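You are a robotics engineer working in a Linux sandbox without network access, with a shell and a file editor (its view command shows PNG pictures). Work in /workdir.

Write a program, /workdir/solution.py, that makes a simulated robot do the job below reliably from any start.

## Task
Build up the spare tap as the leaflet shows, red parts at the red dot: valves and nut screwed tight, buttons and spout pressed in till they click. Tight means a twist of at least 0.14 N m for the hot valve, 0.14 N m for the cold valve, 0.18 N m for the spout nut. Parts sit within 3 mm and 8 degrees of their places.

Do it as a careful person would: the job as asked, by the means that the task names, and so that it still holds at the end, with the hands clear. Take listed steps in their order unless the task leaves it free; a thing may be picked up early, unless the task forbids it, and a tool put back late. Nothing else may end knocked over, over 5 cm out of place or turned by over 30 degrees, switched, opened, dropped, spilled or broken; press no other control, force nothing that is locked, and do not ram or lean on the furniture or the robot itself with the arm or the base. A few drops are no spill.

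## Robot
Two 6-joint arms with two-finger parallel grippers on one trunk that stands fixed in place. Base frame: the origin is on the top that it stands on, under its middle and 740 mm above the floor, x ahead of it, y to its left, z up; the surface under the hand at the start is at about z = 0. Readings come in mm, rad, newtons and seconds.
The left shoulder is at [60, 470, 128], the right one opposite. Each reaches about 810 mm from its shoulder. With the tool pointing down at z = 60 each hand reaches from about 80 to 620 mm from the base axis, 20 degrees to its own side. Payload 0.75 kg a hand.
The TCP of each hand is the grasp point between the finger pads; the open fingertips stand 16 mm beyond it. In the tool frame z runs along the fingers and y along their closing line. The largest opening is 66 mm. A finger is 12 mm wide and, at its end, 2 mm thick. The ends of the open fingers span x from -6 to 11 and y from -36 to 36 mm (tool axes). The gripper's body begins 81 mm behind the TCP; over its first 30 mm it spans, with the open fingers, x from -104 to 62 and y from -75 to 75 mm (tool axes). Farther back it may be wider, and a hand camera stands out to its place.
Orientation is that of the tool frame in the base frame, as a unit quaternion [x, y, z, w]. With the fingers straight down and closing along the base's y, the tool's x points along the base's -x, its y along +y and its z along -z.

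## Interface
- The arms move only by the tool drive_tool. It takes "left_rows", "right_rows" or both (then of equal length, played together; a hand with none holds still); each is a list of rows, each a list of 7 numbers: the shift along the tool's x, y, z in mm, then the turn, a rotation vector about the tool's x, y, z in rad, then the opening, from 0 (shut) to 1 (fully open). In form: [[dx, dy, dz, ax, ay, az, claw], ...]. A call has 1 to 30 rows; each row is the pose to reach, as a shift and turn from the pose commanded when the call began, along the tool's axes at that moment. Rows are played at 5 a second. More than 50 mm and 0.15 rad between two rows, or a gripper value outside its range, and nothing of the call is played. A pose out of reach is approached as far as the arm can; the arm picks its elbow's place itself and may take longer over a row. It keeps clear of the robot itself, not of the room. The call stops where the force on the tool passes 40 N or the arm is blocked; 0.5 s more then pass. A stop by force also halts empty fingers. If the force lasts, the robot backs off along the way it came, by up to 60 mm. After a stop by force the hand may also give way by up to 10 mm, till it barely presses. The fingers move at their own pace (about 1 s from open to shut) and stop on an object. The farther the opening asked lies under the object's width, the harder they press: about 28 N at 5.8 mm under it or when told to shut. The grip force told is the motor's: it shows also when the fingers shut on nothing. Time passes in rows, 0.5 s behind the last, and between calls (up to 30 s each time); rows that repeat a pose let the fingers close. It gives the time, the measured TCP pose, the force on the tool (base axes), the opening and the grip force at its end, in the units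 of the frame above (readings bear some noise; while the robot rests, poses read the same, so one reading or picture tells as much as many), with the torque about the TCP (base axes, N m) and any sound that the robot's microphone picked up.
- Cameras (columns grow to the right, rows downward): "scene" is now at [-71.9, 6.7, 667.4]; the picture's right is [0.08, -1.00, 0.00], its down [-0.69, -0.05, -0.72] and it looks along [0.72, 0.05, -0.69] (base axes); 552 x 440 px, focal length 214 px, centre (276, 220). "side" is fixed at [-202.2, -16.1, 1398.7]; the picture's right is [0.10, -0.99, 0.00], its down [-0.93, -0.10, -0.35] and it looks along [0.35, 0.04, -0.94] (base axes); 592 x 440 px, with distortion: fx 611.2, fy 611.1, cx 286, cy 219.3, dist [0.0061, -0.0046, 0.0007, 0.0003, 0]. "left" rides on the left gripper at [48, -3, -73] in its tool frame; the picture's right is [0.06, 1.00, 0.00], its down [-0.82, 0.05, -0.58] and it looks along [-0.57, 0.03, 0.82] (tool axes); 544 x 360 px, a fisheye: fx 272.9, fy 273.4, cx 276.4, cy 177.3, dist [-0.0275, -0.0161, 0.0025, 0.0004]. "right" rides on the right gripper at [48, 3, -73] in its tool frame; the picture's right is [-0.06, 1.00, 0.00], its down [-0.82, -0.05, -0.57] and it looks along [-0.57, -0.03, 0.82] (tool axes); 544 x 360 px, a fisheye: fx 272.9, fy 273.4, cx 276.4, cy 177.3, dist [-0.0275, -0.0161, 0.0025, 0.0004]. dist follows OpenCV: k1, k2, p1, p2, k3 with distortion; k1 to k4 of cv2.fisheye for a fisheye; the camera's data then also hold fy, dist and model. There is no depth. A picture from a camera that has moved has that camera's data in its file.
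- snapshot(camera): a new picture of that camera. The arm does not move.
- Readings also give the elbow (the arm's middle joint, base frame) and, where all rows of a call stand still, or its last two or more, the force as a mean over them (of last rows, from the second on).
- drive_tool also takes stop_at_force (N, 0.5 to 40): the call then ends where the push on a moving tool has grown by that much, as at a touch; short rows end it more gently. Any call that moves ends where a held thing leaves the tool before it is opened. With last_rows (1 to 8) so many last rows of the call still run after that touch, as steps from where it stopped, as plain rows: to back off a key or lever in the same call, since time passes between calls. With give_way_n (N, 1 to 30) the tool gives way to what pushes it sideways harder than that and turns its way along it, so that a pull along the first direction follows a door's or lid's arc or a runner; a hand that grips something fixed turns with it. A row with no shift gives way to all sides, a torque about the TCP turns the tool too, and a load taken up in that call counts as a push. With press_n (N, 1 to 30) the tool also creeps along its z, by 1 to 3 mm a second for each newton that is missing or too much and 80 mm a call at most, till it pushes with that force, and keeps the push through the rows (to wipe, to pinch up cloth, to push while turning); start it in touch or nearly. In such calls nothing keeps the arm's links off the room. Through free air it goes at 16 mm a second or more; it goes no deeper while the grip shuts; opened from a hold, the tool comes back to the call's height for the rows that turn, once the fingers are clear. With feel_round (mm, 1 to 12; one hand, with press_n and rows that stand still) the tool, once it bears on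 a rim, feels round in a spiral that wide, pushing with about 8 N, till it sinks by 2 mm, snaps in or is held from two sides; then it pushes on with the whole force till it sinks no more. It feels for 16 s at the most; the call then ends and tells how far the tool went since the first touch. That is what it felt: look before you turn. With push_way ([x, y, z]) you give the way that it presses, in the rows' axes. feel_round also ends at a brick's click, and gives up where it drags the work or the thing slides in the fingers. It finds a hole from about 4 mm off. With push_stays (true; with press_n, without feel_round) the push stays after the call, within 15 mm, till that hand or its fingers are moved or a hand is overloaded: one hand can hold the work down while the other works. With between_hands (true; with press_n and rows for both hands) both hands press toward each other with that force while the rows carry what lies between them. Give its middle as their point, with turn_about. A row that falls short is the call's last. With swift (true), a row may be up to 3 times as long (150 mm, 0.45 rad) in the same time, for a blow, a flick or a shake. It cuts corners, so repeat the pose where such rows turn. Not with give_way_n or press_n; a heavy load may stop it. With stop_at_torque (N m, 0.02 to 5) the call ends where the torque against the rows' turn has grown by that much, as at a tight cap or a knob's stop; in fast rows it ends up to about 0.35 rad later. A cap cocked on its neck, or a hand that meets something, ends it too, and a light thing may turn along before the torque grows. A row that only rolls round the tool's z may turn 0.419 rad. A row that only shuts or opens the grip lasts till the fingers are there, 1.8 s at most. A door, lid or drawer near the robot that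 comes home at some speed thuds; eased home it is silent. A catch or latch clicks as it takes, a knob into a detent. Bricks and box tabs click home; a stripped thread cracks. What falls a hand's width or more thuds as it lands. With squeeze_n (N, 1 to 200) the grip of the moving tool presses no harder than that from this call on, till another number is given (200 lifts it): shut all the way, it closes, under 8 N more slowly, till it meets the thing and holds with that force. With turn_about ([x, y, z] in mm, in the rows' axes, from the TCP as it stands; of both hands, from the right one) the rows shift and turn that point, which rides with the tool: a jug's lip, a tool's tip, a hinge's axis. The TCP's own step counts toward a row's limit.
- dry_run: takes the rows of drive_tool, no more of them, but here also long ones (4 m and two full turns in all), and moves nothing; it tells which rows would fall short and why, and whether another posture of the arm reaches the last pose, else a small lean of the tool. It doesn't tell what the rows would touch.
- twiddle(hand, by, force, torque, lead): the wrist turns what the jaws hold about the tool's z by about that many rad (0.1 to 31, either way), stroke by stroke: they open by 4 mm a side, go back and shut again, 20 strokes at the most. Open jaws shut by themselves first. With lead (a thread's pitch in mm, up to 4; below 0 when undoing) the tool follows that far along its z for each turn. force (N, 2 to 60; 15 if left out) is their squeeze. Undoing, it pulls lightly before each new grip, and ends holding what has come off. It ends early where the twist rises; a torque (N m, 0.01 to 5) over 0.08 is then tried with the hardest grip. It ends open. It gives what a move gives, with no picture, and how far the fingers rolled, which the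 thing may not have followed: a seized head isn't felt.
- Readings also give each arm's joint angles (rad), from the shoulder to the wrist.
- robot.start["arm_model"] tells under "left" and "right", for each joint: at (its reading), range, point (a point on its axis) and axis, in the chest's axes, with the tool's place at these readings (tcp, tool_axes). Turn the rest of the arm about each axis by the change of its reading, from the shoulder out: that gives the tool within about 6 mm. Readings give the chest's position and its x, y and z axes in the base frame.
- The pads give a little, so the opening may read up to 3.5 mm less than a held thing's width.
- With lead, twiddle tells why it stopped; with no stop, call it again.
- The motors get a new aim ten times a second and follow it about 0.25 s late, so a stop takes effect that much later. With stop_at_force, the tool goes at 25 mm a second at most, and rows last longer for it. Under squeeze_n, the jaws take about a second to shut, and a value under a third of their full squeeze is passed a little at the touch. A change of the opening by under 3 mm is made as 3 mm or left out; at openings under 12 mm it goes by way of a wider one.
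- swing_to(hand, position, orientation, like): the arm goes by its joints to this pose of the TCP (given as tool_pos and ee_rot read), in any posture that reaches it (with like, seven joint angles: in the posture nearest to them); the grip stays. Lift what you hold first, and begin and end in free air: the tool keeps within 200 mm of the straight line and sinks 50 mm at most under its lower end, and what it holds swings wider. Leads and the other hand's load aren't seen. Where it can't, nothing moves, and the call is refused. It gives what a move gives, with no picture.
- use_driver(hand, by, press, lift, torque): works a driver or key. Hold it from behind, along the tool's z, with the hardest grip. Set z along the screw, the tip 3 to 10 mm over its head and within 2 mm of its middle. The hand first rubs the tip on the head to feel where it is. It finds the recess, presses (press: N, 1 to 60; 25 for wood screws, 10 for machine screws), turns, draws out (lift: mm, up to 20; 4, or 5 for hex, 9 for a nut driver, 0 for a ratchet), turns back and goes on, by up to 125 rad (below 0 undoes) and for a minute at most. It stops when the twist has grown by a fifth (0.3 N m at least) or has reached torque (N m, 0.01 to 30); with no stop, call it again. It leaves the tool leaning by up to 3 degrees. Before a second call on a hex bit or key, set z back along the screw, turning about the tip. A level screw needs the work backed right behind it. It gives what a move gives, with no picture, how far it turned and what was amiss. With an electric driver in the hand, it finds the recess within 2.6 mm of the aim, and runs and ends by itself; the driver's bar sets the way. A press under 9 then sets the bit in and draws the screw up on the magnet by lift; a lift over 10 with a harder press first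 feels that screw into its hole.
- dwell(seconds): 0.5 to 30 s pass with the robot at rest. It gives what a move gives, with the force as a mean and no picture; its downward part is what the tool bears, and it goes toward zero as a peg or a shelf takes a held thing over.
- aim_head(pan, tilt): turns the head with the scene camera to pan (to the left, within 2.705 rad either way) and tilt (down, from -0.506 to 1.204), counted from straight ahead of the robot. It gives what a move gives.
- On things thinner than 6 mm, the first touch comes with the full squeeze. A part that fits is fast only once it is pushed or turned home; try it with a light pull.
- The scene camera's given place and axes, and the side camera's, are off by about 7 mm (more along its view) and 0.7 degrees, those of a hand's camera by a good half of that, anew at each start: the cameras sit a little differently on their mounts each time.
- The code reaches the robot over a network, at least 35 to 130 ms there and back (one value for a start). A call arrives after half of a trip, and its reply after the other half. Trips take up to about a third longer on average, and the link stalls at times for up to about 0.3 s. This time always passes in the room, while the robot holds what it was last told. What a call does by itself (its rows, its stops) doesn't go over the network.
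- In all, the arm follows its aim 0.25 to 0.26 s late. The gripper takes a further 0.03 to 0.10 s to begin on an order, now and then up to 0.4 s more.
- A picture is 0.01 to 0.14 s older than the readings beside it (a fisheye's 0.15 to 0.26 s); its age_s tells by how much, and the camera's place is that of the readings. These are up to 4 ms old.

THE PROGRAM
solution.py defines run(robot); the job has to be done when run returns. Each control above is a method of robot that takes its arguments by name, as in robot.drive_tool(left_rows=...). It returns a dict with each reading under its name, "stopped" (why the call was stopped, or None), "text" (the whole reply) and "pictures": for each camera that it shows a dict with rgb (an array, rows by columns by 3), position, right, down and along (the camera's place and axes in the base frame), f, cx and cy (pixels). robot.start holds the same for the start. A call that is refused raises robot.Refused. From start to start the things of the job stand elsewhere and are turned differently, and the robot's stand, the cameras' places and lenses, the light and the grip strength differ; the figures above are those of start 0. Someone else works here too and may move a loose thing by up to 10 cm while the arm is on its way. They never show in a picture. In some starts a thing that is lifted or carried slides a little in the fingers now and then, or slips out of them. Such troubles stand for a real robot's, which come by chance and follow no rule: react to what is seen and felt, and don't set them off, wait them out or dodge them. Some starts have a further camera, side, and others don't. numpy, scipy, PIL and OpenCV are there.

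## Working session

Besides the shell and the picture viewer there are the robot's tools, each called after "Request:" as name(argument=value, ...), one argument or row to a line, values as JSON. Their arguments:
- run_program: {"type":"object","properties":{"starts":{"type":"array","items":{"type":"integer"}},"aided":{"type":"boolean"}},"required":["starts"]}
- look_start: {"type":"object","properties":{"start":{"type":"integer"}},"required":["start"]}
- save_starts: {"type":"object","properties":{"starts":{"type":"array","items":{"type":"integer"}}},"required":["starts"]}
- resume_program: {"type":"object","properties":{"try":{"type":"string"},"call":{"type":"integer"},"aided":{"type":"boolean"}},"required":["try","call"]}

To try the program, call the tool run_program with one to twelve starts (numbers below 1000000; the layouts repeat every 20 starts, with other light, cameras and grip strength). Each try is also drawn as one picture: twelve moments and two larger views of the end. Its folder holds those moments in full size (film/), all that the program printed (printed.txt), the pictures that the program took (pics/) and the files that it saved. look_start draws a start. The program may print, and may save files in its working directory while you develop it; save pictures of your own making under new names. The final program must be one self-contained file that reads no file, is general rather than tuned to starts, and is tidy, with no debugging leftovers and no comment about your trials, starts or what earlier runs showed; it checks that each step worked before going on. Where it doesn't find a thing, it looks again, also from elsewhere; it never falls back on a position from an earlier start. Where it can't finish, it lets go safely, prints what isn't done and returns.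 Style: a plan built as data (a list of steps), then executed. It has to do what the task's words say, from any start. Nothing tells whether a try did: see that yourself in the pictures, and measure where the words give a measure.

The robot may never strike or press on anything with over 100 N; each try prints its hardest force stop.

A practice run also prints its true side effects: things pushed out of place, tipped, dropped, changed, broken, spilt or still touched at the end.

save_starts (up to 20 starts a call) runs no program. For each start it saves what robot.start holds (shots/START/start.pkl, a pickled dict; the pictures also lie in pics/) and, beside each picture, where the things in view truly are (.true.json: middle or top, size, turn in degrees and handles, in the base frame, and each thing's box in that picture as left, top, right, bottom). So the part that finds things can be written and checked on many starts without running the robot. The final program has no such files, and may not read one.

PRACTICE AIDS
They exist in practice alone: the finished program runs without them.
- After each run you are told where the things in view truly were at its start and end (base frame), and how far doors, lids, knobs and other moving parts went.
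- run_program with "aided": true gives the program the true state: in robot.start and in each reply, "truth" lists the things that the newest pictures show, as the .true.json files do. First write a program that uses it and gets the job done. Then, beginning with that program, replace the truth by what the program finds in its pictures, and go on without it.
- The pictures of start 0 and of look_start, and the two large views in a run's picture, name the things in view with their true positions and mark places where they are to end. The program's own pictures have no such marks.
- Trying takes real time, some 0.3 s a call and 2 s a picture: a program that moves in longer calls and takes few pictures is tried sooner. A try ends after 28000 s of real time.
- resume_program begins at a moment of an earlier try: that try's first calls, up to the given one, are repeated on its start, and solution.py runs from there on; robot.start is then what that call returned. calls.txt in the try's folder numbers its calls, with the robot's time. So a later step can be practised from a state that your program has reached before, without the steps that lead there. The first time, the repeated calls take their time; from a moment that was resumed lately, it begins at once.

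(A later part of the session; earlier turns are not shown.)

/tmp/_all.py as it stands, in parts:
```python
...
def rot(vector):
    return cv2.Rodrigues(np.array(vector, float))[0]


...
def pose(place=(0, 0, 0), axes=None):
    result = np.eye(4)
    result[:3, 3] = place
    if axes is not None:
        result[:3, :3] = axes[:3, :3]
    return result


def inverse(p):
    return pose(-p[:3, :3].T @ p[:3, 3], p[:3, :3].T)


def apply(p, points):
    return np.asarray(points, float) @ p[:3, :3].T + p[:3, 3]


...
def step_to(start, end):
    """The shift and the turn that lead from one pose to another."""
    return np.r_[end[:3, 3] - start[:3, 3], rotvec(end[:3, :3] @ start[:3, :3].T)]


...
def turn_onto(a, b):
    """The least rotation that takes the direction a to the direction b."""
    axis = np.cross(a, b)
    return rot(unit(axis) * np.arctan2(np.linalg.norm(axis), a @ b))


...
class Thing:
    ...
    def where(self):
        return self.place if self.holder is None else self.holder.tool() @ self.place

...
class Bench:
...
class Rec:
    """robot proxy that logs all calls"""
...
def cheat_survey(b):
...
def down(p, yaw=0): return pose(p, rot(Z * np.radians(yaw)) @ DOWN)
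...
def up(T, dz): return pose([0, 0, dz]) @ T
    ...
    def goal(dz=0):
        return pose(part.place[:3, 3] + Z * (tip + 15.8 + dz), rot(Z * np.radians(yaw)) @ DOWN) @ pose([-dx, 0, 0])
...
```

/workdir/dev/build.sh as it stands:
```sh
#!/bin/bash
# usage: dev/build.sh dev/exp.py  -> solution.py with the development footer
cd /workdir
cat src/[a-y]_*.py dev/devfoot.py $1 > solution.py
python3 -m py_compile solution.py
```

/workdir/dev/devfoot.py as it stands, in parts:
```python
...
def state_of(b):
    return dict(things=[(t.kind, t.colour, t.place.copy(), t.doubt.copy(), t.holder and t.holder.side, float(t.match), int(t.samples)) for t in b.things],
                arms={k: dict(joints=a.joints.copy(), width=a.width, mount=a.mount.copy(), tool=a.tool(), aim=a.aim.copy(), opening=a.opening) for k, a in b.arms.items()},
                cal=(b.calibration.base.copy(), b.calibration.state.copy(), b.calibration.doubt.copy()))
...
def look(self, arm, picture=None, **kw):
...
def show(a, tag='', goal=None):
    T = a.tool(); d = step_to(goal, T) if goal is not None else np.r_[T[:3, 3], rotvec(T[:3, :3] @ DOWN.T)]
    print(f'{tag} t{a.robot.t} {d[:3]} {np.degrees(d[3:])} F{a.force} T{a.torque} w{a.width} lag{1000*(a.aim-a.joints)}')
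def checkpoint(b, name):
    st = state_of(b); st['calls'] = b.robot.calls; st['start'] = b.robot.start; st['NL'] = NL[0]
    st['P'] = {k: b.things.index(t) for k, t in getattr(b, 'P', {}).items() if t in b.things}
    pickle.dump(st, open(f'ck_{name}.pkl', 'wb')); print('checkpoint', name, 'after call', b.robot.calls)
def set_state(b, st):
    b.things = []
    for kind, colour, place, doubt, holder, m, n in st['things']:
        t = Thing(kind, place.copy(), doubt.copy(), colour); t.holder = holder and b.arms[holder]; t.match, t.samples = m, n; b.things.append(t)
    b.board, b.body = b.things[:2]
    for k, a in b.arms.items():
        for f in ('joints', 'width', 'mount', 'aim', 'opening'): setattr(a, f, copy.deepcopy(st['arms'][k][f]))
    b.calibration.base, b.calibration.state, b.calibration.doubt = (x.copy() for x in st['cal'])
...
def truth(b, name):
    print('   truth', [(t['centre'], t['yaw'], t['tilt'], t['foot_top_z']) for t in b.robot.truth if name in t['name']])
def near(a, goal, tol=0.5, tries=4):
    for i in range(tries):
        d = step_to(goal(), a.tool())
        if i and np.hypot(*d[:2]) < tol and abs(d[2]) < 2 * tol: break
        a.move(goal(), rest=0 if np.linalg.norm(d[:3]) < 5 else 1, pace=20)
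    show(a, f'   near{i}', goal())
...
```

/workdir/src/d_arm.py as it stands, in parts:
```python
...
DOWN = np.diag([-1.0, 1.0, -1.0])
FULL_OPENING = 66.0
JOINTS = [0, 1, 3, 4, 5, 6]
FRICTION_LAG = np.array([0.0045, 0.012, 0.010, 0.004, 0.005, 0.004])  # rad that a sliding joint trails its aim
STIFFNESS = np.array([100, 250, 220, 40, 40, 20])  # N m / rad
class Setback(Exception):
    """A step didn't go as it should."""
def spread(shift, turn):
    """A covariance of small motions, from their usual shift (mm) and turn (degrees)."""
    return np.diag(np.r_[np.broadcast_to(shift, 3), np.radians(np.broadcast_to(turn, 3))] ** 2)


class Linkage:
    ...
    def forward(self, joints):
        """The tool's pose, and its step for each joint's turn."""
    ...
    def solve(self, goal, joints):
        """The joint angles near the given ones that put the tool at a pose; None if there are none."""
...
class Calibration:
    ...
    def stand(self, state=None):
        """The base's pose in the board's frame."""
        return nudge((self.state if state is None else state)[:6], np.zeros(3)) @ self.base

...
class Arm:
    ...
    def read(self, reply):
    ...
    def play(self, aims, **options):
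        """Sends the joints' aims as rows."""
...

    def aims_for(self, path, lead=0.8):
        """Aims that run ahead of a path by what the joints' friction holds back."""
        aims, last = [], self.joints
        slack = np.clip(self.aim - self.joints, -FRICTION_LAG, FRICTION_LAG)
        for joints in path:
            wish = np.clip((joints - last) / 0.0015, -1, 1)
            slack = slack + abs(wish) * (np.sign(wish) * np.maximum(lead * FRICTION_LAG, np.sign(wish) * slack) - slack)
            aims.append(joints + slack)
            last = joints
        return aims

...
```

```bash
cd /workdir && cut -c1-200 runs/010_start0/printed.txt | sed 's/  */ /g' | head -150
```

```text
j4 2 aim [ 0.0 0.0 0.0 0.0 2.0 0.0] q [ 1.0 -3.2 1.4 -0.2 -1.2 3.4] raw [ 1.5 -2.1 -0.7 0.0 0.6 3.7]
j4 2 aim [ 0.0 0.0 0.0 0.0 4.0 0.0] q [ 1.0 -3.2 1.4 -0.2 -1.2 3.4] raw [ 1.5 -2.1 -0.7 0.0 0.6 2.7]
j4 2 aim [ 0.0 0.0 0.0 0.0 6.0 0.0] q [ 1.0 -3.2 1.4 -0.2 -1.2 1.4] raw [ 1.5 -2.1 -0.7 0.0 0.6 0.7]
j4 2 aim [ 0.0 0.0 0.0 0.0 8.0 0.0] q [ 1.3 -1.5 -0.3 -2.4 2.2 3.6] raw [ 1.5 -2.1 1.3 -2.0 2.6 3.7]
j4 2 aim [ 0.0 0.0 0.0 0.0 10.0 0.0] q [ 0.9 -2.1 2.6 -1.7 2.6 5.3] raw [ 1.5 -2.1 2.3 -2.0 0.6 3.7]
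j4 2 aim [ 0.0 0.0 0.0 0.0 12.0 0.0] q [ 0.9 -2.1 2.6 -1.7 2.6 3.3] raw [ 1.5 -2.1 2.3 -2.0 0.6 3.7]
j4 2 aim [ 0.0 0.0 0.0 0.0 14.0 0.0] q [ 0.9 -1.2 1.5 -2.7 11.7 1.3] raw [ 1.5 -2.1 2.3 -4.0 9.6 0.7]
j4 2 aim [ 0.0 0.0 0.0 0.0 16.0 0.0] q [ 0.9 -2.1 1.6 -2.7 12.5 3.2] raw [ 1.5 -2.1 1.3 -4.0 12.6 3.7]
j4 -2 aim [ 0.0 0.0 0.0 0.0 14.0 0.0] q [ 0.9 -2.1 1.6 -2.6 12.5 7.2] raw [ 1.5 -2.1 1.3 -4.0 12.6 5.7]
j4 -2 aim [ 0.0 0.0 0.0 0.0 12.0 0.0] q [ 2.2 -0.2 -2.6 -2.2 10.3 0.5] raw [ 1.5 -2.1 -0.7 -2.0 7.6 -1.3]
j4 -2 aim [ 0.0 0.0 0.0 0.0 10.0 0.0] q [ 2.0 -0.5 -2.0 -2.2 10.1 8.4] raw [ 1.5 -2.1 1.3 -2.0 7.6 7.7]
j4 -2 aim [ 0.0 0.0 0.0 0.0 8.0 0.0] q [ 2.0 -0.5 -2.0 -2.2 10.1 8.4] raw [ 1.5 -2.1 1.3 -2.0 7.6 5.7]
j4 -2 aim [ 0.0 0.0 0.0 0.0 6.0 0.0] q [ 0.6 -0.6 -1.5 2.1 3.0 1.1] raw [ 1.5 -2.1 1.3 1.0 0.6 0.7]
j4 -2 aim [ 0.0 0.0 0.0 0.0 4.0 0.0] q [ 0.6 -0.6 -1.5 2.1 3.0 1.1] raw [ 1.5 -2.1 -0.7 1.0 2.6 2.7]
j4 -2 aim [ 0.0 0.0 0.0 0.0 2.0 0.0] q [ 0.5 -1.6 0.4 -4.0 0.5 4.9] raw [ 1.5 -2.1 1.3 -4.0 0.6 3.7]
j4 -2 aim [ 0.0 0.0 0.0 0.0 0.0 0.0] q [ 0.9 -2.0 0.8 -2.5 -5.6 -0.8] raw [ 1.5 -2.1 1.3 -2.0 -6.4 0.7]
j4 -2 aim [ 0.0 0.0 0.0 0.0 -2.0 0.0] q [ 0.9 -2.0 0.8 -2.5 -5.6 3.2] raw [ 1.5 -2.1 1.3 -2.0 -6.4 2.7]
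j4 -2 aim [ 0.0 0.0 0.0 0.0 -4.0 0.0] q [ 0.9 -2.0 0.8 -2.5 -5.6 3.2] raw [ 1.5 -2.1 1.3 -2.0 -6.4 2.7]
j4 -2 aim [ 0.0 0.0 0.0 0.0 -6.0 0.0] q [ 0.9 -2.0 0.8 -2.5 -5.6 7.2] raw [ 1.5 -2.1 1.3 -2.0 -6.4 9.7]
j4 -2 aim [ 0.0 0.0 0.0 0.0 -8.0 0.0] q [ 1.8 -2.2 0.5 -2.0 -9.5 2.2] raw [ 1.5 -2.1 1.3 0.0 -9.4 2.7]
j4 -2 aim [ 0.0 0.0 0.0 0.0 -10.0 0.0] q [ 1.9 -1.8 -0.1 -2.1 -9.3 10.3] raw [ 1.5 -2.1 1.3 0.0 -9.4 7.7]
j4 -2 aim [ 0.0 0.0 0.0 0.0 -12.0 0.0] q [ 0.4 -0.4 -0.1 0.5 -18.6 4.9] raw [ 1.5 -2.1 2.3 0.0 -21.4 5.7]
j4 2 aim [ 0.0 0.0 0.0 0.0 -10.0 0.0] q [ 1.5 -0.9 1.3 -2.1 -11.7 9.9] raw [ 1.5 -2.1 2.3 -2.0 -13.4 9.7]
j4 2 aim [ 0.0 0.0 0.0 0.0 -8.0 0.0] q [ 0.8 0.1 -0.3 -0.3 -10.0 1.2] raw [ 1.5 -2.1 2.3 -2.0 -13.4 2.7]
j4 2 aim [ 0.0 0.0 0.0 0.0 -6.0 0.0] q [ 1.1 -0.4 0.5 -1.4 -8.6 3.5] raw [ 1.5 -2.1 2.3 -2.0 -11.4 2.7]
j4 2 aim [ 0.0 0.0 0.0 0.0 -4.0 0.0] q [ 1.1 -0.4 0.5 -1.4 -8.6 3.5] raw [ 1.5 -2.1 2.3 -2.0 -11.4 2.7]
j4 2 aim [ 0.0 0.0 0.0 0.0 -2.0 0.0] q [ 1.8 -1.3 2.1 -3.1 -10.3 8.2] raw [ 1.5 -2.1 2.3 -2.0 -11.4 7.7]
j4 2 aim [ 0.0 0.0 0.0 0.0 0.0 0.0] q [ 1.8 -1.3 2.1 -3.1 -10.3 0.2] raw [ 1.5 -2.1 2.3 -2.0 -11.4 0.7]
j2 2 aim [ 0.0 0.0 2.0 0.0 0.0 0.0] q [ 1.7 -2.7 3.9 -3.6 -6.4 4.0] raw [ 1.5 -2.1 2.3 -4.0 -6.4 3.7]
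j2 2 aim [ 0.0 0.0 4.0 0.0 0.0 0.0] q [ 1.7 -2.7 3.9 -3.6 -6.4 4.0] raw [ 1.5 -2.1 2.3 -4.0 -6.4 3.7]
j2 2 aim [ 0.0 0.0 6.0 0.0 0.0 0.0] q [ 1.4 -0.3 1.7 -4.0 -2.1 3.7] raw [ 1.5 -2.1 4.3 -4.0 -4.4 3.7]
j2 2 aim [ 0.0 0.0 8.0 0.0 0.0 0.0] q [ 1.6 -0.7 7.7 -5.1 -6.0 7.9] raw [ 1.5 -2.1 9.3 -4.0 -8.4 5.7]
j2 2 aim [ 0.0 0.0 10.0 0.0 0.0 0.0] q [ 0.9 -2.4 13.1 -3.4 -8.6 7.2] raw [ 1.5 -2.1 13.3 -4.0 -9.4 5.7]
j2 2 aim [ 0.0 0.0 12.0 0.0 0.0 0.0] q [ 0.9 -2.4 13.5 -3.4 -9.0 7.2] raw [ 1.5 -2.1 13.3 -4.0 -9.4 7.7]
j2 2 aim [ 0.0 0.0 14.0 0.0 0.0 0.0] q [ 0.6 -1.0 11.5 -1.6 -0.2 3.0] raw [ 1.5 -2.1 13.3 -4.0 -1.4 3.7]
j2 2 aim [ 0.0 0.0 16.0 0.0 0.0 0.0] q [ 0.9 -2.4 13.8 -2.2 -3.8 3.3] raw [ 1.5 -2.1 13.3 -4.0 -2.4 2.7]
j2 -2 aim [ 0.0 0.0 14.0 0.0 0.0 0.0] q [ 0.9 -2.4 13.8 -2.2 -3.8 3.3] raw [ 1.5 -2.1 13.3 -4.0 -2.4 3.7]
j2 -2 aim [ 0.0 0.0 12.0 0.0 0.0 0.0] q [ 0.9 -2.4 13.8 -2.2 -3.8 3.3] raw [ 1.5 -2.1 13.3 -4.0 -2.4 3.7]
j2 -2 aim [ 0.0 0.0 10.0 0.0 0.0 0.0] q [ 1.0 -2.6 12.1 -1.1 -3.6 5.4] raw [ 1.5 -2.1 11.3 -2.0 -2.4 5.7]
j2 -2 aim [ 0.0 0.0 8.0 0.0 0.0 0.0] q [ 0.4 -2.2 10.2 0.6 -1.0 8.9] raw [ 1.5 -2.1 9.3 0.0 -1.4 10.7]
j2 -2 aim [ 0.0 0.0 6.0 0.0 0.0 0.0] q [ 1.5 -1.1 8.0 -4.5 -3.1 5.8] raw [ 1.5 -2.1 9.3 -4.0 -4.4 5.7]
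j2 -2 aim [ 0.0 0.0 4.0 0.0 0.0 0.0] q [ 0.8 -1.1 8.4 -0.1 -3.0 -0.8] raw [ 1.5 -2.1 9.3 0.0 -4.4 0.7]
j2 -2 aim [ 0.0 0.0 2.0 0.0 0.0 0.0] q [ 0.9 -1.1 0.7 -0.7 1.9 3.3] raw [ 1.5 -2.1 1.3 -2.0 0.6 2.7]
j2 -2 aim [ 0.0 0.0 0.0 0.0 0.0 0.0] q [ 0.4 -1.3 0.0 -4.0 0.6 2.7] raw [ 1.5 -2.1 1.3 -5.0 -1.4 3.7]
j2 -2 aim [ 0.0 0.0 -2.0 0.0 0.0 0.0] q [ 1.4 -1.7 0.0 -3.6 -3.4 3.8] raw [ 1.5 -2.1 1.3 -2.0 -4.4 3.7]
j2 -2 aim [ 0.0 0.0 -4.0 0.0 0.0 0.0] q [ 1.3 -1.5 -0.3 -0.8 -3.9 5.7] raw [ 1.5 -2.1 1.3 0.0 -4.4 5.7]
j2 -2 aim [ 0.0 0.0 -6.0 0.0 0.0 0.0] q [ 1.5 -0.7 -1.9 -3.1 -6.9 7.8] raw [ 1.5 -2.1 -0.7 -2.0 -8.4 7.7]
j2 -2 aim [ 0.0 0.0 -8.0 0.0 0.0 0.0] q [ 1.1 -1.2 -2.2 0.3 -4.1 1.5] raw [ 1.5 -2.1 -0.7 0.0 -6.4 2.7]
j2 -2 aim [ 0.0 0.0 -10.0 0.0 0.0 0.0] q [ 1.5 -0.6 -5.5 -1.4 -2.4 3.9] raw [ 1.5 -2.1 -4.7 -2.0 -2.4 3.7]
j2 -2 aim [ 0.0 0.0 -12.0 0.0 0.0 0.0] q [ 0.8 -1.3 -3.7 -2.1 -6.3 5.2] raw [ 1.5 -2.1 -2.7 -2.0 -8.4 7.7]
j2 2 aim [ 0.0 0.0 -10.0 0.0 0.0 0.0] q [ 1.2 -0.5 -9.9 -3.1 0.9 5.5] raw [ 1.5 -2.1 -7.7 -2.0 -1.4 5.7]
j2 2 aim [ 0.0 0.0 -8.0 0.0 0.0 0.0] q [ 1.2 -0.5 -9.9 -3.1 0.9 3.5] raw [ 1.5 -2.1 -7.7 -2.0 -1.4 2.7]
j2 2 aim [ 0.0 0.0 -6.0 0.0 0.0 0.0] q [ 1.2 -0.5 -9.9 -3.1 0.9 3.5] raw [ 1.5 -2.1 -7.7 -2.0 -1.4 2.7]
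j2 2 aim [ 0.0 0.0 -4.0 0.0 0.0 0.0] q [ 1.5 -2.0 -7.6 -3.8 -2.8 9.8] raw [ 1.5 -2.1 -7.7 -2.0 -2.4 9.7]
j2 2 aim [ 0.0 0.0 -2.0 0.0 0.0 0.0] q [ 0.6 -1.2 -7.1 -2.1 -2.9 6.9] raw [ 1.5 -2.1 -5.7 -4.0 -4.4 5.7]
j2 2 aim [ 0.0 0.0 0.0 0.0 0.0 0.0] q [ 1.2 -0.8 -4.2 -4.2 -2.9 5.5] raw [ 1.5 -2.1 -2.7 -4.0 -4.4 3.7]
j3 2 aim [ 0.0 0.0 0.0 2.0 0.0 0.0] q [ 0.7 -1.7 -2.4 0.2 -3.4 5.2] raw [ 1.5 -2.1 -2.7 0.0 -2.4 3.7]
j3 2 aim [ 0.0 0.0 0.0 4.0 0.0 0.0] q [ 0.7 -1.7 -2.4 0.2 -3.4 5.2] raw [ 1.5 -2.1 -2.7 0.0 -2.4 5.7]
j3 2 aim [ 0.0 0.0 0.0 6.0 0.0 0.0] q [ 1.3 -1.4 -2.8 -1.5 -4.3 7.7] raw [ 1.5 -2.1 -2.7 0.0 -4.4 5.7]
j3 2 aim [ 0.0 0.0 0.0 8.0 0.0 0.0] q [ 1.1 -1.3 1.1 4.7 -6.7 3.7] raw [ 1.5 -2.1 2.3 5.0 -8.4 3.7]
j3 2 aim [ 0.0 0.0 0.0 10.0 0.0 0.0] q [ 1.1 -1.3 1.1 4.7 -6.7 3.7] raw [ 1.5 -2.1 2.3 5.0 -8.4 2.7]
j3 2 aim [ 0.0 0.0 0.0 12.0 0.0 0.0] q [ 0.4 -1.9 0.4 10.8 -3.9 5.2] raw [ 1.5 -2.1 -0.7 10.0 -2.4 5.7]
j3 2 aim [ 0.0 0.0 0.0 14.0 0.0 0.0] q [ 0.4 -1.9 -1.0 10.8 -2.6 7.2] raw [ 1.5 -2.1 -2.7 10.0 -1.4 7.7]
j3 2 aim [ 0.0 0.0 0.0 16.0 0.0 0.0] q [ 1.4 -1.7 -1.3 8.1 -1.8 10.1] raw [ 1.5 -2.1 -0.7 10.0 -1.4 10.7]
j3 -2 aim [ 0.0 0.0 0.0 14.0 0.0 0.0] q [ 0.9 -0.4 -3.5 9.8 0.1 5.6] raw [ 1.5 -2.1 -2.7 10.0 -1.4 5.7]
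j3 -2 aim [ 0.0 0.0 0.0 12.0 0.0 0.0] q [ 0.9 -0.4 -3.5 9.8 0.1 5.6] raw [ 1.5 -2.1 -0.7 10.0 -1.4 3.7]
j3 -2 aim [ 0.0 0.0 0.0 10.0 0.0 0.0] q [ 0.9 -0.4 -3.5 9.8 0.1 3.6] raw [ 1.5 -2.1 -0.7 10.0 -1.4 2.7]
j3 -2 aim [ 0.0 0.0 0.0 8.0 0.0 0.0] q [ 1.0 -0.6 -3.5 5.3 -0.1 3.6] raw [ 1.5 -2.1 -0.7 5.0 -2.4 2.7]
j3 -2 aim [ 0.0 0.0 0.0 6.0 0.0 0.0] q [ 0.9 -1.0 -2.9 5.3 -0.4 3.5] raw [ 1.5 -2.1 -0.7 5.0 -2.4 3.7]
j3 -2 aim [ 0.0 0.0 0.0 4.0 0.0 0.0] q [ 0.6 -0.5 -3.7 5.3 -0.0 1.2] raw [ 1.5 -2.1 -2.7 5.0 -2.4 2.7]
j3 -2 aim [ 0.0 0.0 0.0 2.0 0.0 0.0] q [ 0.5 -1.5 -1.3 1.3 -6.3 1.0] raw [ 1.5 -2.1 -0.7 1.0 -6.4 2.7]
j3 -2 aim [ 0.0 0.0 0.0 -0.0 0.0 0.0] q [ 0.5 -1.5 -1.4 -0.2 -0.1 5.0] raw [ 1.5 -2.1 -0.7 0.0 -1.4 5.7]
j3 -2 aim [ 0.0 0.0 0.0 -2.0 0.0 0.0] q [ 0.6 -2.1 -1.1 -5.3 -3.1 2.9] raw [ 1.5 -2.1 -0.7 -4.0 -2.4 2.7]
j3 -2 aim [ 0.0 0.0 0.0 -4.0 0.0 0.0] q [ 0.6 -2.1 -1.1 -5.3 -3.0 6.9] raw [ 1.5 -2.1 -0.7 -4.0 -2.4 5.7]
j3 -2 aim [ 0.0 0.0 0.0 -6.0 0.0 0.0] q [ 0.2 -2.0 -1.2 -5.3 -3.0 4.4] raw [ -0.5 -2.1 -0.7 -4.0 -2.4 3.7]
j3 -2 aim [ 0.0 0.0 0.0 -8.0 0.0 0.0] q [ -0.3 -0.5 0.3 -8.0 -5.4 -0.1] raw [ -0.5 -2.1 2.3 -9.0 -8.4 0.7]
j3 -2 aim [ 0.0 0.0 0.0 -10.0 0.0 0.0] q [ -0.3 -0.4 0.2 -8.0 -5.4 3.9] raw [ -0.5 -2.1 2.3 -9.0 -8.4 2.7]
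j3 -2 aim [ 0.0 0.0 0.0 -12.0 0.0 0.0] q [ -0.6 -2.2 3.8 -11.4 -9.4 -0.4] raw [ -0.5 -2.1 2.3 -12.0 -9.4 0.7]
j3 2 aim [ 0.0 0.0 0.0 -10.0 0.0 0.0] q [ 0.4 -1.4 2.5 -13.6 -5.5 4.4] raw [ -0.5 -2.1 2.3 -12.0 -6.4 3.7]
j3 2 aim [ 0.0 0.0 0.0 -8.0 0.0 0.0] q [ -0.1 -1.3 2.0 -11.9 -4.0 6.0] raw [ -0.5 -2.1 2.3 -12.0 -6.4 5.7]
j3 2 aim [ 0.0 0.0 0.0 -6.0 0.0 0.0] q [ 0.3 -0.8 1.2 -12.9 -2.0 6.4] raw [ -0.5 -2.1 2.3 -12.0 -4.4 5.7]
j3 2 aim [ 0.0 0.0 0.0 -4.0 0.0 0.0] q [ 0.1 -0.5 0.8 -10.2 -2.4 8.3] raw [ -0.5 -2.1 2.3 -11.0 -4.4 7.7]
j3 2 aim [ 0.0 0.0 0.0 -2.0 0.0 0.0] q [ -0.1 -1.3 2.7 -7.0 -8.6 6.2] raw [ -0.5 -2.1 4.3 -7.0 -9.4 5.7]
j3 2 aim [ 0.0 0.0 0.0 -0.0 0.0 0.0] q [ 0.1 -0.6 1.5 -3.0 -3.3 6.5] raw [ -0.5 -2.1 4.3 -4.0 -6.4 5.7]
```

```bash
cd /workdir && python3 - <<'EOF'
s = open('src/d_arm.py').read()
s = s.replace("FRICTION_LAG = np.array([0.0045, 0.012, 0.010, 0.004, 0.005, 0.004])", "FRICTION_LAG = np.array([0.0025, 0.011, 0.005, 0.003, 0.003, 0.003])")
i = s.index("    def aims_for(")
s = s[:i] + '''    def aims_for(self, path):
        """Aims that run ahead of a path by what the joints' friction holds back."""
        aims, last = [], self.joints
        slack = np.clip(self.aim - self.joints, -2 * FRICTION_LAG, 2 * FRICTION_LAG)
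        for joints in path:
            wish = np.clip((joints - last) / FRICTION_LAG, -1, 1)
            slack = slack + abs(wish) * (np.sign(wish) * FRICTION_LAG - slack)
            aims.append(joints + slack)
            last = joints
        return aims

    def move(self, *goals, pace=35, **options):
        """Goes through the goals in free air."""
        path = self.path(goals, pace)
        if path is None:
            raise Setback(f"the {self.side} arm can't reach that far")
        aims = self.aims_for(path + path[-1:])
        for first in range(0, len(aims), 30):
            reply = self.play(aims[first:first + 30], **options)
            if reply["stopped"]:
                return reply
        self.aim = self.joints + np.clip(self.aim - self.joints, -3 * FRICTION_LAG, 3 * FRICTION_LAG)
        return reply

    def miss(self, goal, point):
        """The step that a point of the tool's frame still has to make for the tool to be at the goal."""
        return step_to(self.tool() @ pose(point), goal @ pose(point))

    def creep(self, goal, point, pace=3):
        """A short move. It leaves the shoulder, which sticks and jumps most, alone where the others can do it."""
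        tool, rates = self.linkage.forward(self.joints)
        rates[:3] += np.cross(rates[3:].T, tool[:3, :3] @ point).T
        miss = (self.miss(goal, point).reshape(2, 3) @ self.calibration.stand()[:3, :3]).ravel()
        change = np.linalg.solve(rates, miss)
        if abs(change[1]) < FRICTION_LAG[1]:
            weights = np.repeat([1, 25], 3)
            rates[:, 1] = 0
            weighted = rates.T * weights ** 2
            change = np.linalg.solve(weighted @ rates + np.diag([1, 1, 1, 40, 1, 10]) * 25, weighted @ miss)
        way = np.sign(change) * (abs(change) * np.linalg.norm(rates * np.repeat([1, 40], 3)[:, None], axis=0) > 0.25)
        lag = way * (self.aim - self.joints)
        lead = way * np.maximum(FRICTION_LAG - lag, -0.3 * np.minimum(abs(change), FRICTION_LAG))
        count = int(np.ceil(np.linalg.norm(miss[:3]) / pace + 1e-6))
        return self.play([self.aim + lead + abs(way) * change * min(row / count, 1) for row in range(1, count + 2)])

    def jaws(self, opening, **options):
        self.opening = float(np.clip(opening, 0, FULL_OPENING))
        return self.play([self.aim] * 3, **options)
'''
open('src/d_arm.py','w').write(s)
EOF
cat > dev/x3.py <<'EOF'
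def experiment(robot):
    b = Bench(Rec(robot)); cheat_survey(b)
    L, R = b.arms['left'], b.arms['right']
    np.set_printoptions(precision=1,formatter={'float':lambda v:'%5.1f'%v})
    rng = np.random.default_rng(1); P = np.array([4,0,20.])
    for a, o, s in ((L, R, 1), (R, L, -1)):
        o.move(up(o.tool(), 40), down([-130, -300*s, 220]))
        a.opening = 30
        for trial in range(10):
            g = down(np.array([[14, 75*s, 130], [-90, 160*s, 70]][trial%2]) + rng.normal(size=3)*[10,10,0])
            a.move(up(a.tool(), 60), up(g, 80), up(g, 10)); out = [f'{a.miss(up(g,10),P)[:3]} ||']
            for k in range(10):
                a.creep(g, P); m = a.miss(g, P); out.append(f'{m[:3]}')
                if np.hypot(*m[:2]) < 0.45 and abs(m[2]) < 1: break
            out.append(f'tilt {np.degrees(m[3:])}')
            if trial%2==0:
                a.creep(up(g,-6), P); out.append(f'>> {a.miss(up(g,-6),P)[:3]}')
            print(a.side, k+1, *out)
EOF
dev/build.sh dev/x3.py
```

```text
(no output)
```

Request:
run_program(
  starts=[0],
  aided=true,
)

```text
start 0: the program ran to its end; ended at 227 s after 176 calls; force stops 0; side effects: none; picture: runs/011_start0/film.png
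truly, at the start (base frame, mm): valve jumper middle [223.0, 140.0, 42.0], turned -90.0 degrees; fibre washer middle [223.0, 80.0, 35.0], turned -90.0 degrees; valve shroud middle [368.0, 145.0, 41.0], turned -90.0 degrees; cross head middle [338.0, 240.0, 33.0], turned -110.0 degrees; valve jumper middle [223.0, -180.0, 42.0], turned -90.0 degrees; fibre washer middle [223.0, -120.0, 35.0], turned -90.0 degrees; valve shroud middle [368.0, -185.0, 41.0], turned -90.0 degrees; cross head middle [338.0, -280.0, 33.0], turned -70.0 degrees; spout seal middle [223.0, 15.0, 36.0], turned -90.0 degrees; hot valve middle [298.0, 155.0, 60.0], turned -90.0 degrees; index button middle [253.0, 225.0, 30.0], turned -90.0 degrees; cold valve middle [298.0, -195.0, 60.0], turned -90.0 degrees; index button middle [253.0, -265.0, 30.0], turned -90.0 degrees; spout nut middle [223.0, -55.0, 33.0], turned -90.0 degrees; swan neck spout middle [425.0, -205.0, 117.0], turned 180.0 degrees; mixer body middle [350.0, -20.0, 56.0], turned -90.0 degrees
truly, at the end (base frame, mm): valve jumper middle [223.0, 140.0, 42.0], turned -90.0 degrees; fibre washer middle [223.0, 80.0, 35.0], turned -90.0 degrees; valve shroud middle [368.0, 145.0, 41.0], turned -90.0 degrees; cross head middle [338.0, 240.0, 33.0], turned -110.0 degrees; valve jumper middle [223.0, -180.0, 42.0], turned -90.0 degrees; fibre washer middle [223.0, -120.0, 35.0], turned -90.0 degrees; valve shroud middle [368.0, -185.0, 41.0], turned -90.0 degrees; cross head middle [338.0, -280.0, 33.0], turned -70.0 degrees; spout seal middle [223.0, 15.0, 36.0], turned -90.0 degrees; hot valve middle [298.0, 155.0, 60.0], turned -90.0 degrees; index button middle [253.0, 225.0, 30.0], turned -90.0 degrees; cold valve middle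 [298.0, -195.0, 60.0], turned -90.0 degrees; index button middle [253.0, -265.0, 30.0], turned -90.0 degrees; spout nut middle [223.0, -55.0, 33.0], turned -90.0 degrees; swan neck spout middle [425.0, -205.0, 117.0], turned 180.0 degrees; mixer board middle [313.0, -20.0, 30.0], turned -90.0 degrees
0.6  -0.4   0.5] [ -0.4   1.8  -0.7] [  1.0  -0.9   2.3] [  1.3  -1.3   2.4] [ -0.6  -1.6   1.9] tilt [ -0.0   0.0   0.3] >> [  1.2  -1.1   2.6]
left 4 [  1.1  -2.3   3.0] || [  1.1  -1.8   3.2] [  1.5  -2.6   4.3] [  0.7  -1.1   1.4] [  0.1   0.2  -0.2] tilt [ -0.3  -0.2  -0.0]
right 10 [  0.7  -0.9  -2.2] || [ -0.3  -0.7   0.0] [  0.4   1.5   2.3] [ -0.3   0.4   0.6] [  0.1   1.1   0.6] [ -0.5  -0.2  -0.9] [ -1.5  -1.0   0.6] [ -1.0  -0.5   0.6] [ -0.1   0.6   0.6] [  0.6   1.3   0.7] [ -0.4  -1.2   0.4] tilt [  0.1  -0.0   0.0] >> [ -0.8   0.1  -0.2]
right 8 [  0.6  -0.1  -1.2] || [ -1.2  -0.3  -0.2] [ -0.4   0.9   1.0] [  0.9   1.7   1.7] [  1.0   1.0   0.7] [  0.5   0.9   0.7] [ -1.3  -1.1  -1.2] [  0.2  -0.4   0.1] [  0.3  -0.2   0.3] tilt [  0.1   0.0   0.2]
right 10 [ -0.2   0.5  -2.7] || [ -0.9   0.5  -0.2] [ -0.6   1.1   1.2] [  1.0   1.3   1.7] [  1.1   1.0   1.6] [ -0.3  -0.5  -0.6] [ -0.1  -0.4   1.1] [  0.1  -0.2   1.1] [  0.7   0.6   1.2] [  0.7   0.9   0.6] [  0.5  -0.1  -0.2] tilt [  0.2  -0.3  -0.0] >> [ -0.3  -1.5  -0.2]
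right 10 [ -1.5  -0.6  -2.9] || [  0.1   0.6   1.4] [  0.9   0.6   1.4] [ -0.1   1.0   1.6] [ -0.2   0.5   0.9] [ -0.3   0.4   0.3] [ -0.9   0.1  -0.3] [  1.8   2.1   1.4] [ -0.2   1.2   1.4] [ -0.9  -0.0   0.4] [ -0.9  -0.0   0.4] tilt [ -0.1  -0.0   0.3]
right 4 [ -1.9  -0.3  -6.3] || [ -0.6   1.9   2.6] [  0.8   0.5   2.2] [  0.3   0.9   2.1] [ -0.0   0.3   0.8] tilt [  0.2  -0.2  -0.1] >> [ -0.6  -0.8   0.7]
right 1 [  0.2   0.5  -0.3] || [ -0.2   0.2   0.8] tilt [ -0.2   0.1  -0.0]
right 6 [ -2.2  -0.3  -4.0] || [ -0.7   1.9   4.8] [  0.5   1.2   1.6] [  1.0   0.4   1.0] [ -0.9   1.6   0.8] [ -1.9   0.5   0.3] [ -0.1  -0.0   0.5] tilt [ -0.2   0.1  -0.3] >> [ -0.0   0.4   2.9]
right 10 [ -0.8   0.5   0.0] || [ -1.2  -0.2  -0.8] [  0.3   1.1   1.9] [  0.8   2.1   2.1] [ -0.3   0.8   0.9] [  0.3  -0.6  -0.1] [  0.2  -0.6  -0.1] [ -0.8  -0.0  -0.1] [ -0.8  -0.0  -0.1] [ -0.8  -0.0  -0.1] [  0.6  -0.6  -0.1] tilt [ -0.0   0.1   0.2]
right 10 [  0.0   1.1  -5.7] || [ -1.6   1.6   1.5] [  0.4   2.1   1.5] [  0.6   0.2   0.9] [ -0.8   0.3   0.4] [ -0.4   0.8   0.4] [ -0.6   0.3  -0.4] [ -0.6   0.8   0.6] [ -0.3   1.2   0.6] [ -0.6  -0.5  -0.9] [  0.1  -0.4   0.8] tilt [  0.3  -0.1  -0.5] >> [ -0.4   0.9   1.0]
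right 8 [ -0.7   2.1  -0.5] || [  0.2   0.5   1.4] [  0.2   0.6   1.8] [  0.9   0.9   1.9] [  1.1   1.1   0.9] [ -1.2  -0.1   0.9] [ -1.0  -0.5   0.7] [ -1.1  -0.1  -0.1] [  0.1  -0.1  -0.1] tilt [  0.5  -0.1   0.2]
```

```bash
cd /workdir && cat runs/011_start0/printed.txt | sed 's/  */ /g' | head -150
```

```text
left 3 [ -0.3 0.9 3.3] || [ -0.0 0.4 -1.2] [ 0.1 0.5 -1.3] [ 0.2 0.2 -0.7] tilt [ -0.3 -0.2 -0.2] >> [ 0.1 0.0 1.2]
left 8 [ 0.4 1.7 0.5] || [ 0.8 -0.3 0.4] [ -0.3 1.1 0.3] [ -1.1 -0.4 0.4] [ -0.9 -0.9 0.4] [ 1.3 -0.1 0.3] [ 1.2 0.1 0.2] [ 0.7 -0.3 0.2] [ 0.0 -0.3 0.5] tilt [ 0.7 0.5 -0.3]
left 9 [ -1.0 1.0 -4.6] || [ 0.4 -1.1 4.1] [ 0.9 -1.5 1.2] [ 0.8 -0.3 0.8] [ 0.8 -0.3 0.8] [ -1.1 2.3 -0.9] [ -0.3 0.7 0.7] [ 1.0 -0.5 0.7] [ 1.1 -0.5 0.7] [ 0.3 0.1 -0.5] tilt [ 0.1 0.0 0.1] >> [ -0.7 -0.4 -1.4]
left 10 [ 1.0 -0.2 1.7] || [ -0.3 -0.6 1.6] [ 0.2 -0.8 2.3] [ 0.7 -1.9 2.5] [ 0.3 -0.6 -0.4] [ -0.2 -0.1 1.2] [ 0.0 -0.6 1.2] [ 0.4 -1.3 1.2] [ 1.4 -0.2 0.7] [ 0.7 -0.0 0.6] [ 0.4 0.2 -0.2] tilt [ -0.2 -0.1 -0.1]
left 4 [ 1.6 -1.1 5.1] || [ 1.3 -1.5 2.6] [ 0.5 -1.9 1.6] [ 0.5 -1.2 1.0] [ -0.2 0.3 0.8] tilt [ 0.2 0.1 0.2] >> [ 1.1 -0.1 1.5]
left 9 [ 2.0 -0.8 2.9] || [ 1.5 -0.2 1.7] [ 0.1 -1.4 1.2] [ 1.1 -1.0 1.1] [ 0.9 -0.4 1.1] [ 0.9 -0.3 0.7] [ -0.6 0.0 -0.0] [ -0.6 0.0 -0.0] [ -0.6 0.0 -0.0] [ -0.3 0.3 -0.5] tilt [ -0.2 -0.5 -0.0]
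left 2 [ 0.2 -0.2 -0.0] || [ -0.2 0.5 -1.8] [ -0.0 0.4 -0.5] tilt [ -0.2 0.0 0.1] >> [ 0.2 -0.4 -0.3]
left 8 [ 0.2 -0.4 1.5] || [ 0.4 -0.1 1.1] [ 0.0 -1.2 2.5] [ 0.5 0.0 1.1] [ 0.4 -0.6 -0.1] [ -0.9 2.3 -0.6] [ -0.7 1.0 0.5] [ 0.7 -1.6 0.3] [ -0.1 -0.3 0.5] tilt [ -0.3 0.1 -0.1]
left 10 [ -1.7 1.2 1.8] || [ 0.5 -0.6 4.3] [ 0.8 -1.4 1.5] [ -0.6 0.6 -0.3] [ 0.9 -2.1 3.1] [ 1.1 -2.2 3.1] [ 0.6 -0.4 0.5] [ -0.4 1.8 -0.7] [ 1.0 -0.9 2.3] [ 1.3 -1.3 2.4] [ -0.6 -1.6 1.9] tilt [ -0.0 0.0 0.3] >> [ 1.2 -1.1 2.6]
left 4 [ 1.1 -2.3 3.0] || [ 1.1 -1.8 3.2] [ 1.5 -2.6 4.3] [ 0.7 -1.1 1.4] [ 0.1 0.2 -0.2] tilt [ -0.3 -0.2 -0.0]
right 10 [ 0.7 -0.9 -2.2] || [ -0.3 -0.7 0.0] [ 0.4 1.5 2.3] [ -0.3 0.4 0.6] [ 0.1 1.1 0.6] [ -0.5 -0.2 -0.9] [ -1.5 -1.0 0.6] [ -1.0 -0.5 0.6] [ -0.1 0.6 0.6] [ 0.6 1.3 0.7] [ -0.4 -1.2 0.4] tilt [ 0.1 -0.0 0.0] >> [ -0.8 0.1 -0.2]
right 8 [ 0.6 -0.1 -1.2] || [ -1.2 -0.3 -0.2] [ -0.4 0.9 1.0] [ 0.9 1.7 1.7] [ 1.0 1.0 0.7] [ 0.5 0.9 0.7] [ -1.3 -1.1 -1.2] [ 0.2 -0.4 0.1] [ 0.3 -0.2 0.3] tilt [ 0.1 0.0 0.2]
right 10 [ -0.2 0.5 -2.7] || [ -0.9 0.5 -0.2] [ -0.6 1.1 1.2] [ 1.0 1.3 1.7] [ 1.1 1.0 1.6] [ -0.3 -0.5 -0.6] [ -0.1 -0.4 1.1] [ 0.1 -0.2 1.1] [ 0.7 0.6 1.2] [ 0.7 0.9 0.6] [ 0.5 -0.1 -0.2] tilt [ 0.2 -0.3 -0.0] >> [ -0.3 -1.5 -0.2]
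right 10 [ -1.5 -0.6 -2.9] || [ 0.1 0.6 1.4] [ 0.9 0.6 1.4] [ -0.1 1.0 1.6] [ -0.2 0.5 0.9] [ -0.3 0.4 0.3] [ -0.9 0.1 -0.3] [ 1.8 2.1 1.4] [ -0.2 1.2 1.4] [ -0.9 -0.0 0.4] [ -0.9 -0.0 0.4] tilt [ -0.1 -0.0 0.3]
right 4 [ -1.9 -0.3 -6.3] || [ -0.6 1.9 2.6] [ 0.8 0.5 2.2] [ 0.3 0.9 2.1] [ -0.0 0.3 0.8] tilt [ 0.2 -0.2 -0.1] >> [ -0.6 -0.8 0.7]
right 1 [ 0.2 0.5 -0.3] || [ -0.2 0.2 0.8] tilt [ -0.2 0.1 -0.0]
right 6 [ -2.2 -0.3 -4.0] || [ -0.7 1.9 4.8] [ 0.5 1.2 1.6] [ 1.0 0.4 1.0] [ -0.9 1.6 0.8] [ -1.9 0.5 0.3] [ -0.1 -0.0 0.5] tilt [ -0.2 0.1 -0.3] >> [ -0.0 0.4 2.9]
right 10 [ -0.8 0.5 0.0] || [ -1.2 -0.2 -0.8] [ 0.3 1.1 1.9] [ 0.8 2.1 2.1] [ -0.3 0.8 0.9] [ 0.3 -0.6 -0.1] [ 0.2 -0.6 -0.1] [ -0.8 -0.0 -0.1] [ -0.8 -0.0 -0.1] [ -0.8 -0.0 -0.1] [ 0.6 -0.6 -0.1] tilt [ -0.0 0.1 0.2]
right 10 [ 0.0 1.1 -5.7] || [ -1.6 1.6 1.5] [ 0.4 2.1 1.5] [ 0.6 0.2 0.9] [ -0.8 0.3 0.4] [ -0.4 0.8 0.4] [ -0.6 0.3 -0.4] [ -0.6 0.8 0.6] [ -0.3 1.2 0.6] [ -0.6 -0.5 -0.9] [ 0.1 -0.4 0.8] tilt [ 0.3 -0.1 -0.5] >> [ -0.4 0.9 1.0]
right 8 [ -0.7 2.1 -0.5] || [ 0.2 0.5 1.4] [ 0.2 0.6 1.8] [ 0.9 0.9 1.9] [ 1.1 1.1 0.9] [ -1.2 -0.1 0.9] [ -1.0 -0.5 0.7] [ -1.1 -0.1 -0.1] [ 0.1 -0.1 -0.1] tilt [ 0.5 -0.1 0.2]
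```

```bash
cd /workdir && python3 - <<'EOF'
s = open('src/d_arm.py').read()
s = s.replace("FRICTION_LAG = np.array([0.0025, 0.011, 0.005, 0.003, 0.003, 0.003])", "FRICTION_LAG = np.array([0.0025, 0.011, 0.006, 0.003, 0.003, 0.003])")
s = s.replace("        self.aim = self.joints\n        self.opening", "        self.aim = self.joints\n        self.droop = np.zeros(6)\n        self.opening")
i = s.index("    def aims_for(")
s = s[:i] + '''    def lag(self):
        return self.aim - self.droop - self.joints

    def move(self, *goals, pace=35, **options):
        """Goes through the goals in free air. The aims run ahead by what the joints' friction holds back."""
        path = self.path(goals, pace)
        if path is None:
            raise Setback(f"the {self.side} arm can't reach that far")
        aims, last = [], self.joints
        lead = np.clip(self.lag(), -FRICTION_LAG, FRICTION_LAG)
        for joints in path:
            sliding = np.clip((joints - last) / FRICTION_LAG, -1, 1)
            lead = lead + abs(sliding) * (np.sign(sliding) * FRICTION_LAG - lead)
            aims.append(joints + lead + self.droop)
            last = joints
        aims.append(aims[-1])
        for first in range(0, len(aims), 30):
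            reply = self.play(aims[first:first + 30], **options)
            if reply["stopped"]:
                return reply
        self.droop = self.droop + 0.25 * abs(sliding) * np.clip(last - self.joints, -FRICTION_LAG, FRICTION_LAG)
        self.aim = self.aim - self.lag() + np.clip(self.lag(), -3 * FRICTION_LAG, 3 * FRICTION_LAG)
        return reply

    def miss(self, goal, point):
        """The step that a point of the tool's frame still has to make for the tool to be at the goal."""
        return step_to(self.tool() @ pose(point), goal @ pose(point))

    def creep(self, goal, point, leeway=0.0):
        """A short move. The shoulder sticks and jumps most, so it rests where the other joints can do it;
        so does the elbow where the height is right to within the leeway."""
        tool, rates = self.linkage.forward(self.joints)
        rates[:3] += np.cross(rates[3:].T, tool[:3, :3] @ point).T
        miss = (self.miss(goal, point).reshape(2, 3) @ self.calibration.stand()[:3, :3]).ravel()
        change = np.linalg.solve(rates, miss)
        if abs(change[1]) < FRICTION_LAG[1]:
            level = abs(miss[2]) < leeway
            rates[:, 1:3 if level else 2] = 0
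            weighted = rates.T * np.array([1, 1, 0 if level else 1, 25, 25, 25]) ** 2
            change = np.linalg.solve(weighted @ rates + np.diag([1, 1, 1, 40, 1, 10]) * 25, weighted @ miss)
        way = np.sign(change) * (abs(change) * np.linalg.norm(rates * np.repeat([1, 40], 3)[:, None], axis=0) > 0.25)
        lead = way * np.maximum(FRICTION_LAG - way * self.lag(), -0.3 * np.minimum(abs(change), FRICTION_LAG))
        count = int(np.ceil(np.linalg.norm(miss[:3]) / 3 + 1e-6))
        return self.play([self.aim + lead + abs(way) * change * min(row / count, 1) for row in range(1, count + 2)])

    def trim(self, goal, point, within, leeway=1.5, tries=10):
        """Creeps on till the point is as near to its goal as asked, sideways and in height."""
        for _ in range(tries):
            miss = self.miss(goal, point)
            if np.hypot(*miss[:2]) < within and abs(miss[2]) < leeway and np.linalg.norm(miss[3:]) < 0.025:
                return True
            self.creep(goal, point, leeway)
        return False

    def jaws(self, opening, **options):
        self.opening = float(np.clip(opening, 0, FULL_OPENING))
        return self.play([self.aim] * 3, **options)
'''
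open('src/d_arm.py','w').write(s)
s = open('dev/devfoot.py').read()
s = s.replace("aim=a.aim.copy(), opening", "aim=a.aim.copy(), droop=a.droop.copy(), opening").replace("for f in ('joints', 'width', 'mount', 'aim', 'opening'): setattr(a, f, copy.deepcopy(st['arms'][k][f]))", "for f in ('joints', 'width', 'mount', 'aim', 'opening', 'droop'): setattr(a, f, copy.deepcopy(st['arms'][k].get(f, np.zeros(6))))")
i = s.index("def near(")
s = s[:i] + '''def near(a, goal, point, tol=0.5, leeway=1.5):
    c = a.robot.calls; ok = a.trim(goal, point, tol, leeway)
    print(f'   trim {a.robot.calls - c} {ok} miss {a.miss(goal, point)[:3]} {np.degrees(a.miss(goal, point)[3:])} F{a.force}')
def xpick(b, a, part, tip, opening, dx=3.5, yaw=0, squeeze=200, clear=45, lift=30, hi=135, tol=1.0):
    def goal(dz=0):
        return pose(part.place[:3, 3] + Z * (tip + 15.8 + dz), rot(Z * np.radians(yaw)) @ DOWN) @ pose([-dx, 0, 0])
    a.opening = opening; P = np.array([dx, 0, 15.8])
    T = a.tool(); hi = max(T[2, 3], hi)
    a.move(up(T, hi - T[2, 3]), up(goal(), hi - goal()[2, 3]), goal(clear)); b.look(a)
    a.move(goal(12), pace=20); b.look(a)
    a.move(goal(), pace=6); near(a, goal(), P, tol); b.look(a); show(a, 'at grip', goal())
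    a.jaws(0, squeeze_n=squeeze); show(a, 'shut', goal()); print('   grip force', b.robot.log[-1][2][a.side + '_gripper_force'])
    part.place = inverse(a.tool()) @ part.place; part.holder = a; part.place[1, 3] = 0; part.doubt = spread([0.7, 0.3, 0.5], [1, 2, 1])
    b.look(a)
    a.move(up(a.tool(), lift), pace=10); b.look(a); show(a, 'lifted')
def carry_goal(a, part, at, dz, yaw=0, upright=True):
    T = down([0, 0, 0], yaw)
    if upright: T = pose(axes=turn_onto((T @ part.place)[:3, 2], Z)) @ T
    return pose(at() + Z * dz - (T @ part.place)[:3, 3]) @ T
def xcarry(b, a, part, at, dzs, yaw=0, upright=True, hi=135, tol=0.6):
    T = a.tool(); g = carry_goal(a, part, at, dzs[0], yaw, upright); hi = max(T[2, 3], g[2, 3], hi)
    a.move(up(T, hi - T[2, 3]), up(g, hi - g[2, 3]), g); b.look(a)
    for dz in dzs[1:]:
        g = carry_goal(a, part, at, dz, yaw, upright)
        if abs(a.miss(g, Z)[2]) > 6: a.move(g, pace=8)
        near(a, g, part.place[:3, 3], tol); b.look(a); rel(part, at)
def rel(part, at, tag=''):
    W = part.where(); print(f'   {tag} {part.kind} rel {W[:3,3]-at()} tilt {np.degrees(W[:2,2])} m{part.match:.2f}/{part.samples}')
def letgo(b, a, part, opening, lift=25, sd=(1.5, 3), wide=60):
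    part.place = part.where(); part.holder = None; part.doubt = spread(sd[0], sd[1])
    a.jaws(opening); b.look(a); a.move(up(a.tool(), lift), pace=15); a.jaws(wide); part.doubt = spread(sd[0], sd[1]); b.look(a)
def port(b, s, z): return lambda: apply(b.body.place, [0, 75 * s, z])
def lower(b, a, part, at, dzs, yaw=0):
    for dz in dzs:
        a.creep(carry_goal(a, part, at, dz, yaw), part.place[:3, 3]); show(a, f'lower {dz}'); b.look(a); rel(part, at)
'''
open('dev/devfoot.py','w').write(s)
EOF
cat > dev/x4.py <<'EOF'
def experiment(robot):
    b = Bench(Rec(robot)); cheat_survey(b)
    L, R = b.arms['left'], b.arms['right']
    for a in (L, R): b.look(a)
    R.move(down([-130, -300, 220])); b.look(R)
    a = L; part = b.P['jumper', 'left']; at = port(b, 1, 58)
    xpick(b, a, part, 26, 30)
    xcarry(b, a, part, at, [30, 3])
    lower(b, a, part, at, [-5, -14, -21])
    letgo(b, a, part, 14); rel(part, at); truth(b, 'jumper')
    part = b.P['washer', 'left']
    xpick(b, a, part, -0.5, 45)
    xcarry(b, a, part, at, [30, 2.5, 2.5], tol=0.45); truth(b, 'washer')
    checkpoint(b, 'w')
    letgo(b, a, part, 36); rel(part, at); truth(b, 'washer')
    checkpoint(b, 'w2')
    part = b.P['valve', 'left']
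    xpick(b, a, part, 28.5, 40, dx=1.0, clear=55); truth(b, 'hot')
    xcarry(b, a, part, at, [40, 17], hi=160); truth(b, 'hot')
    checkpoint(b, 'v')
    lower(b, a, part, at, [10, 3, -3, -6]); truth(b, 'hot'); truth(b, 'washer')
    checkpoint(b, 'v2')
EOF
dev/build.sh dev/x4.py
```

```text
(no output)
```

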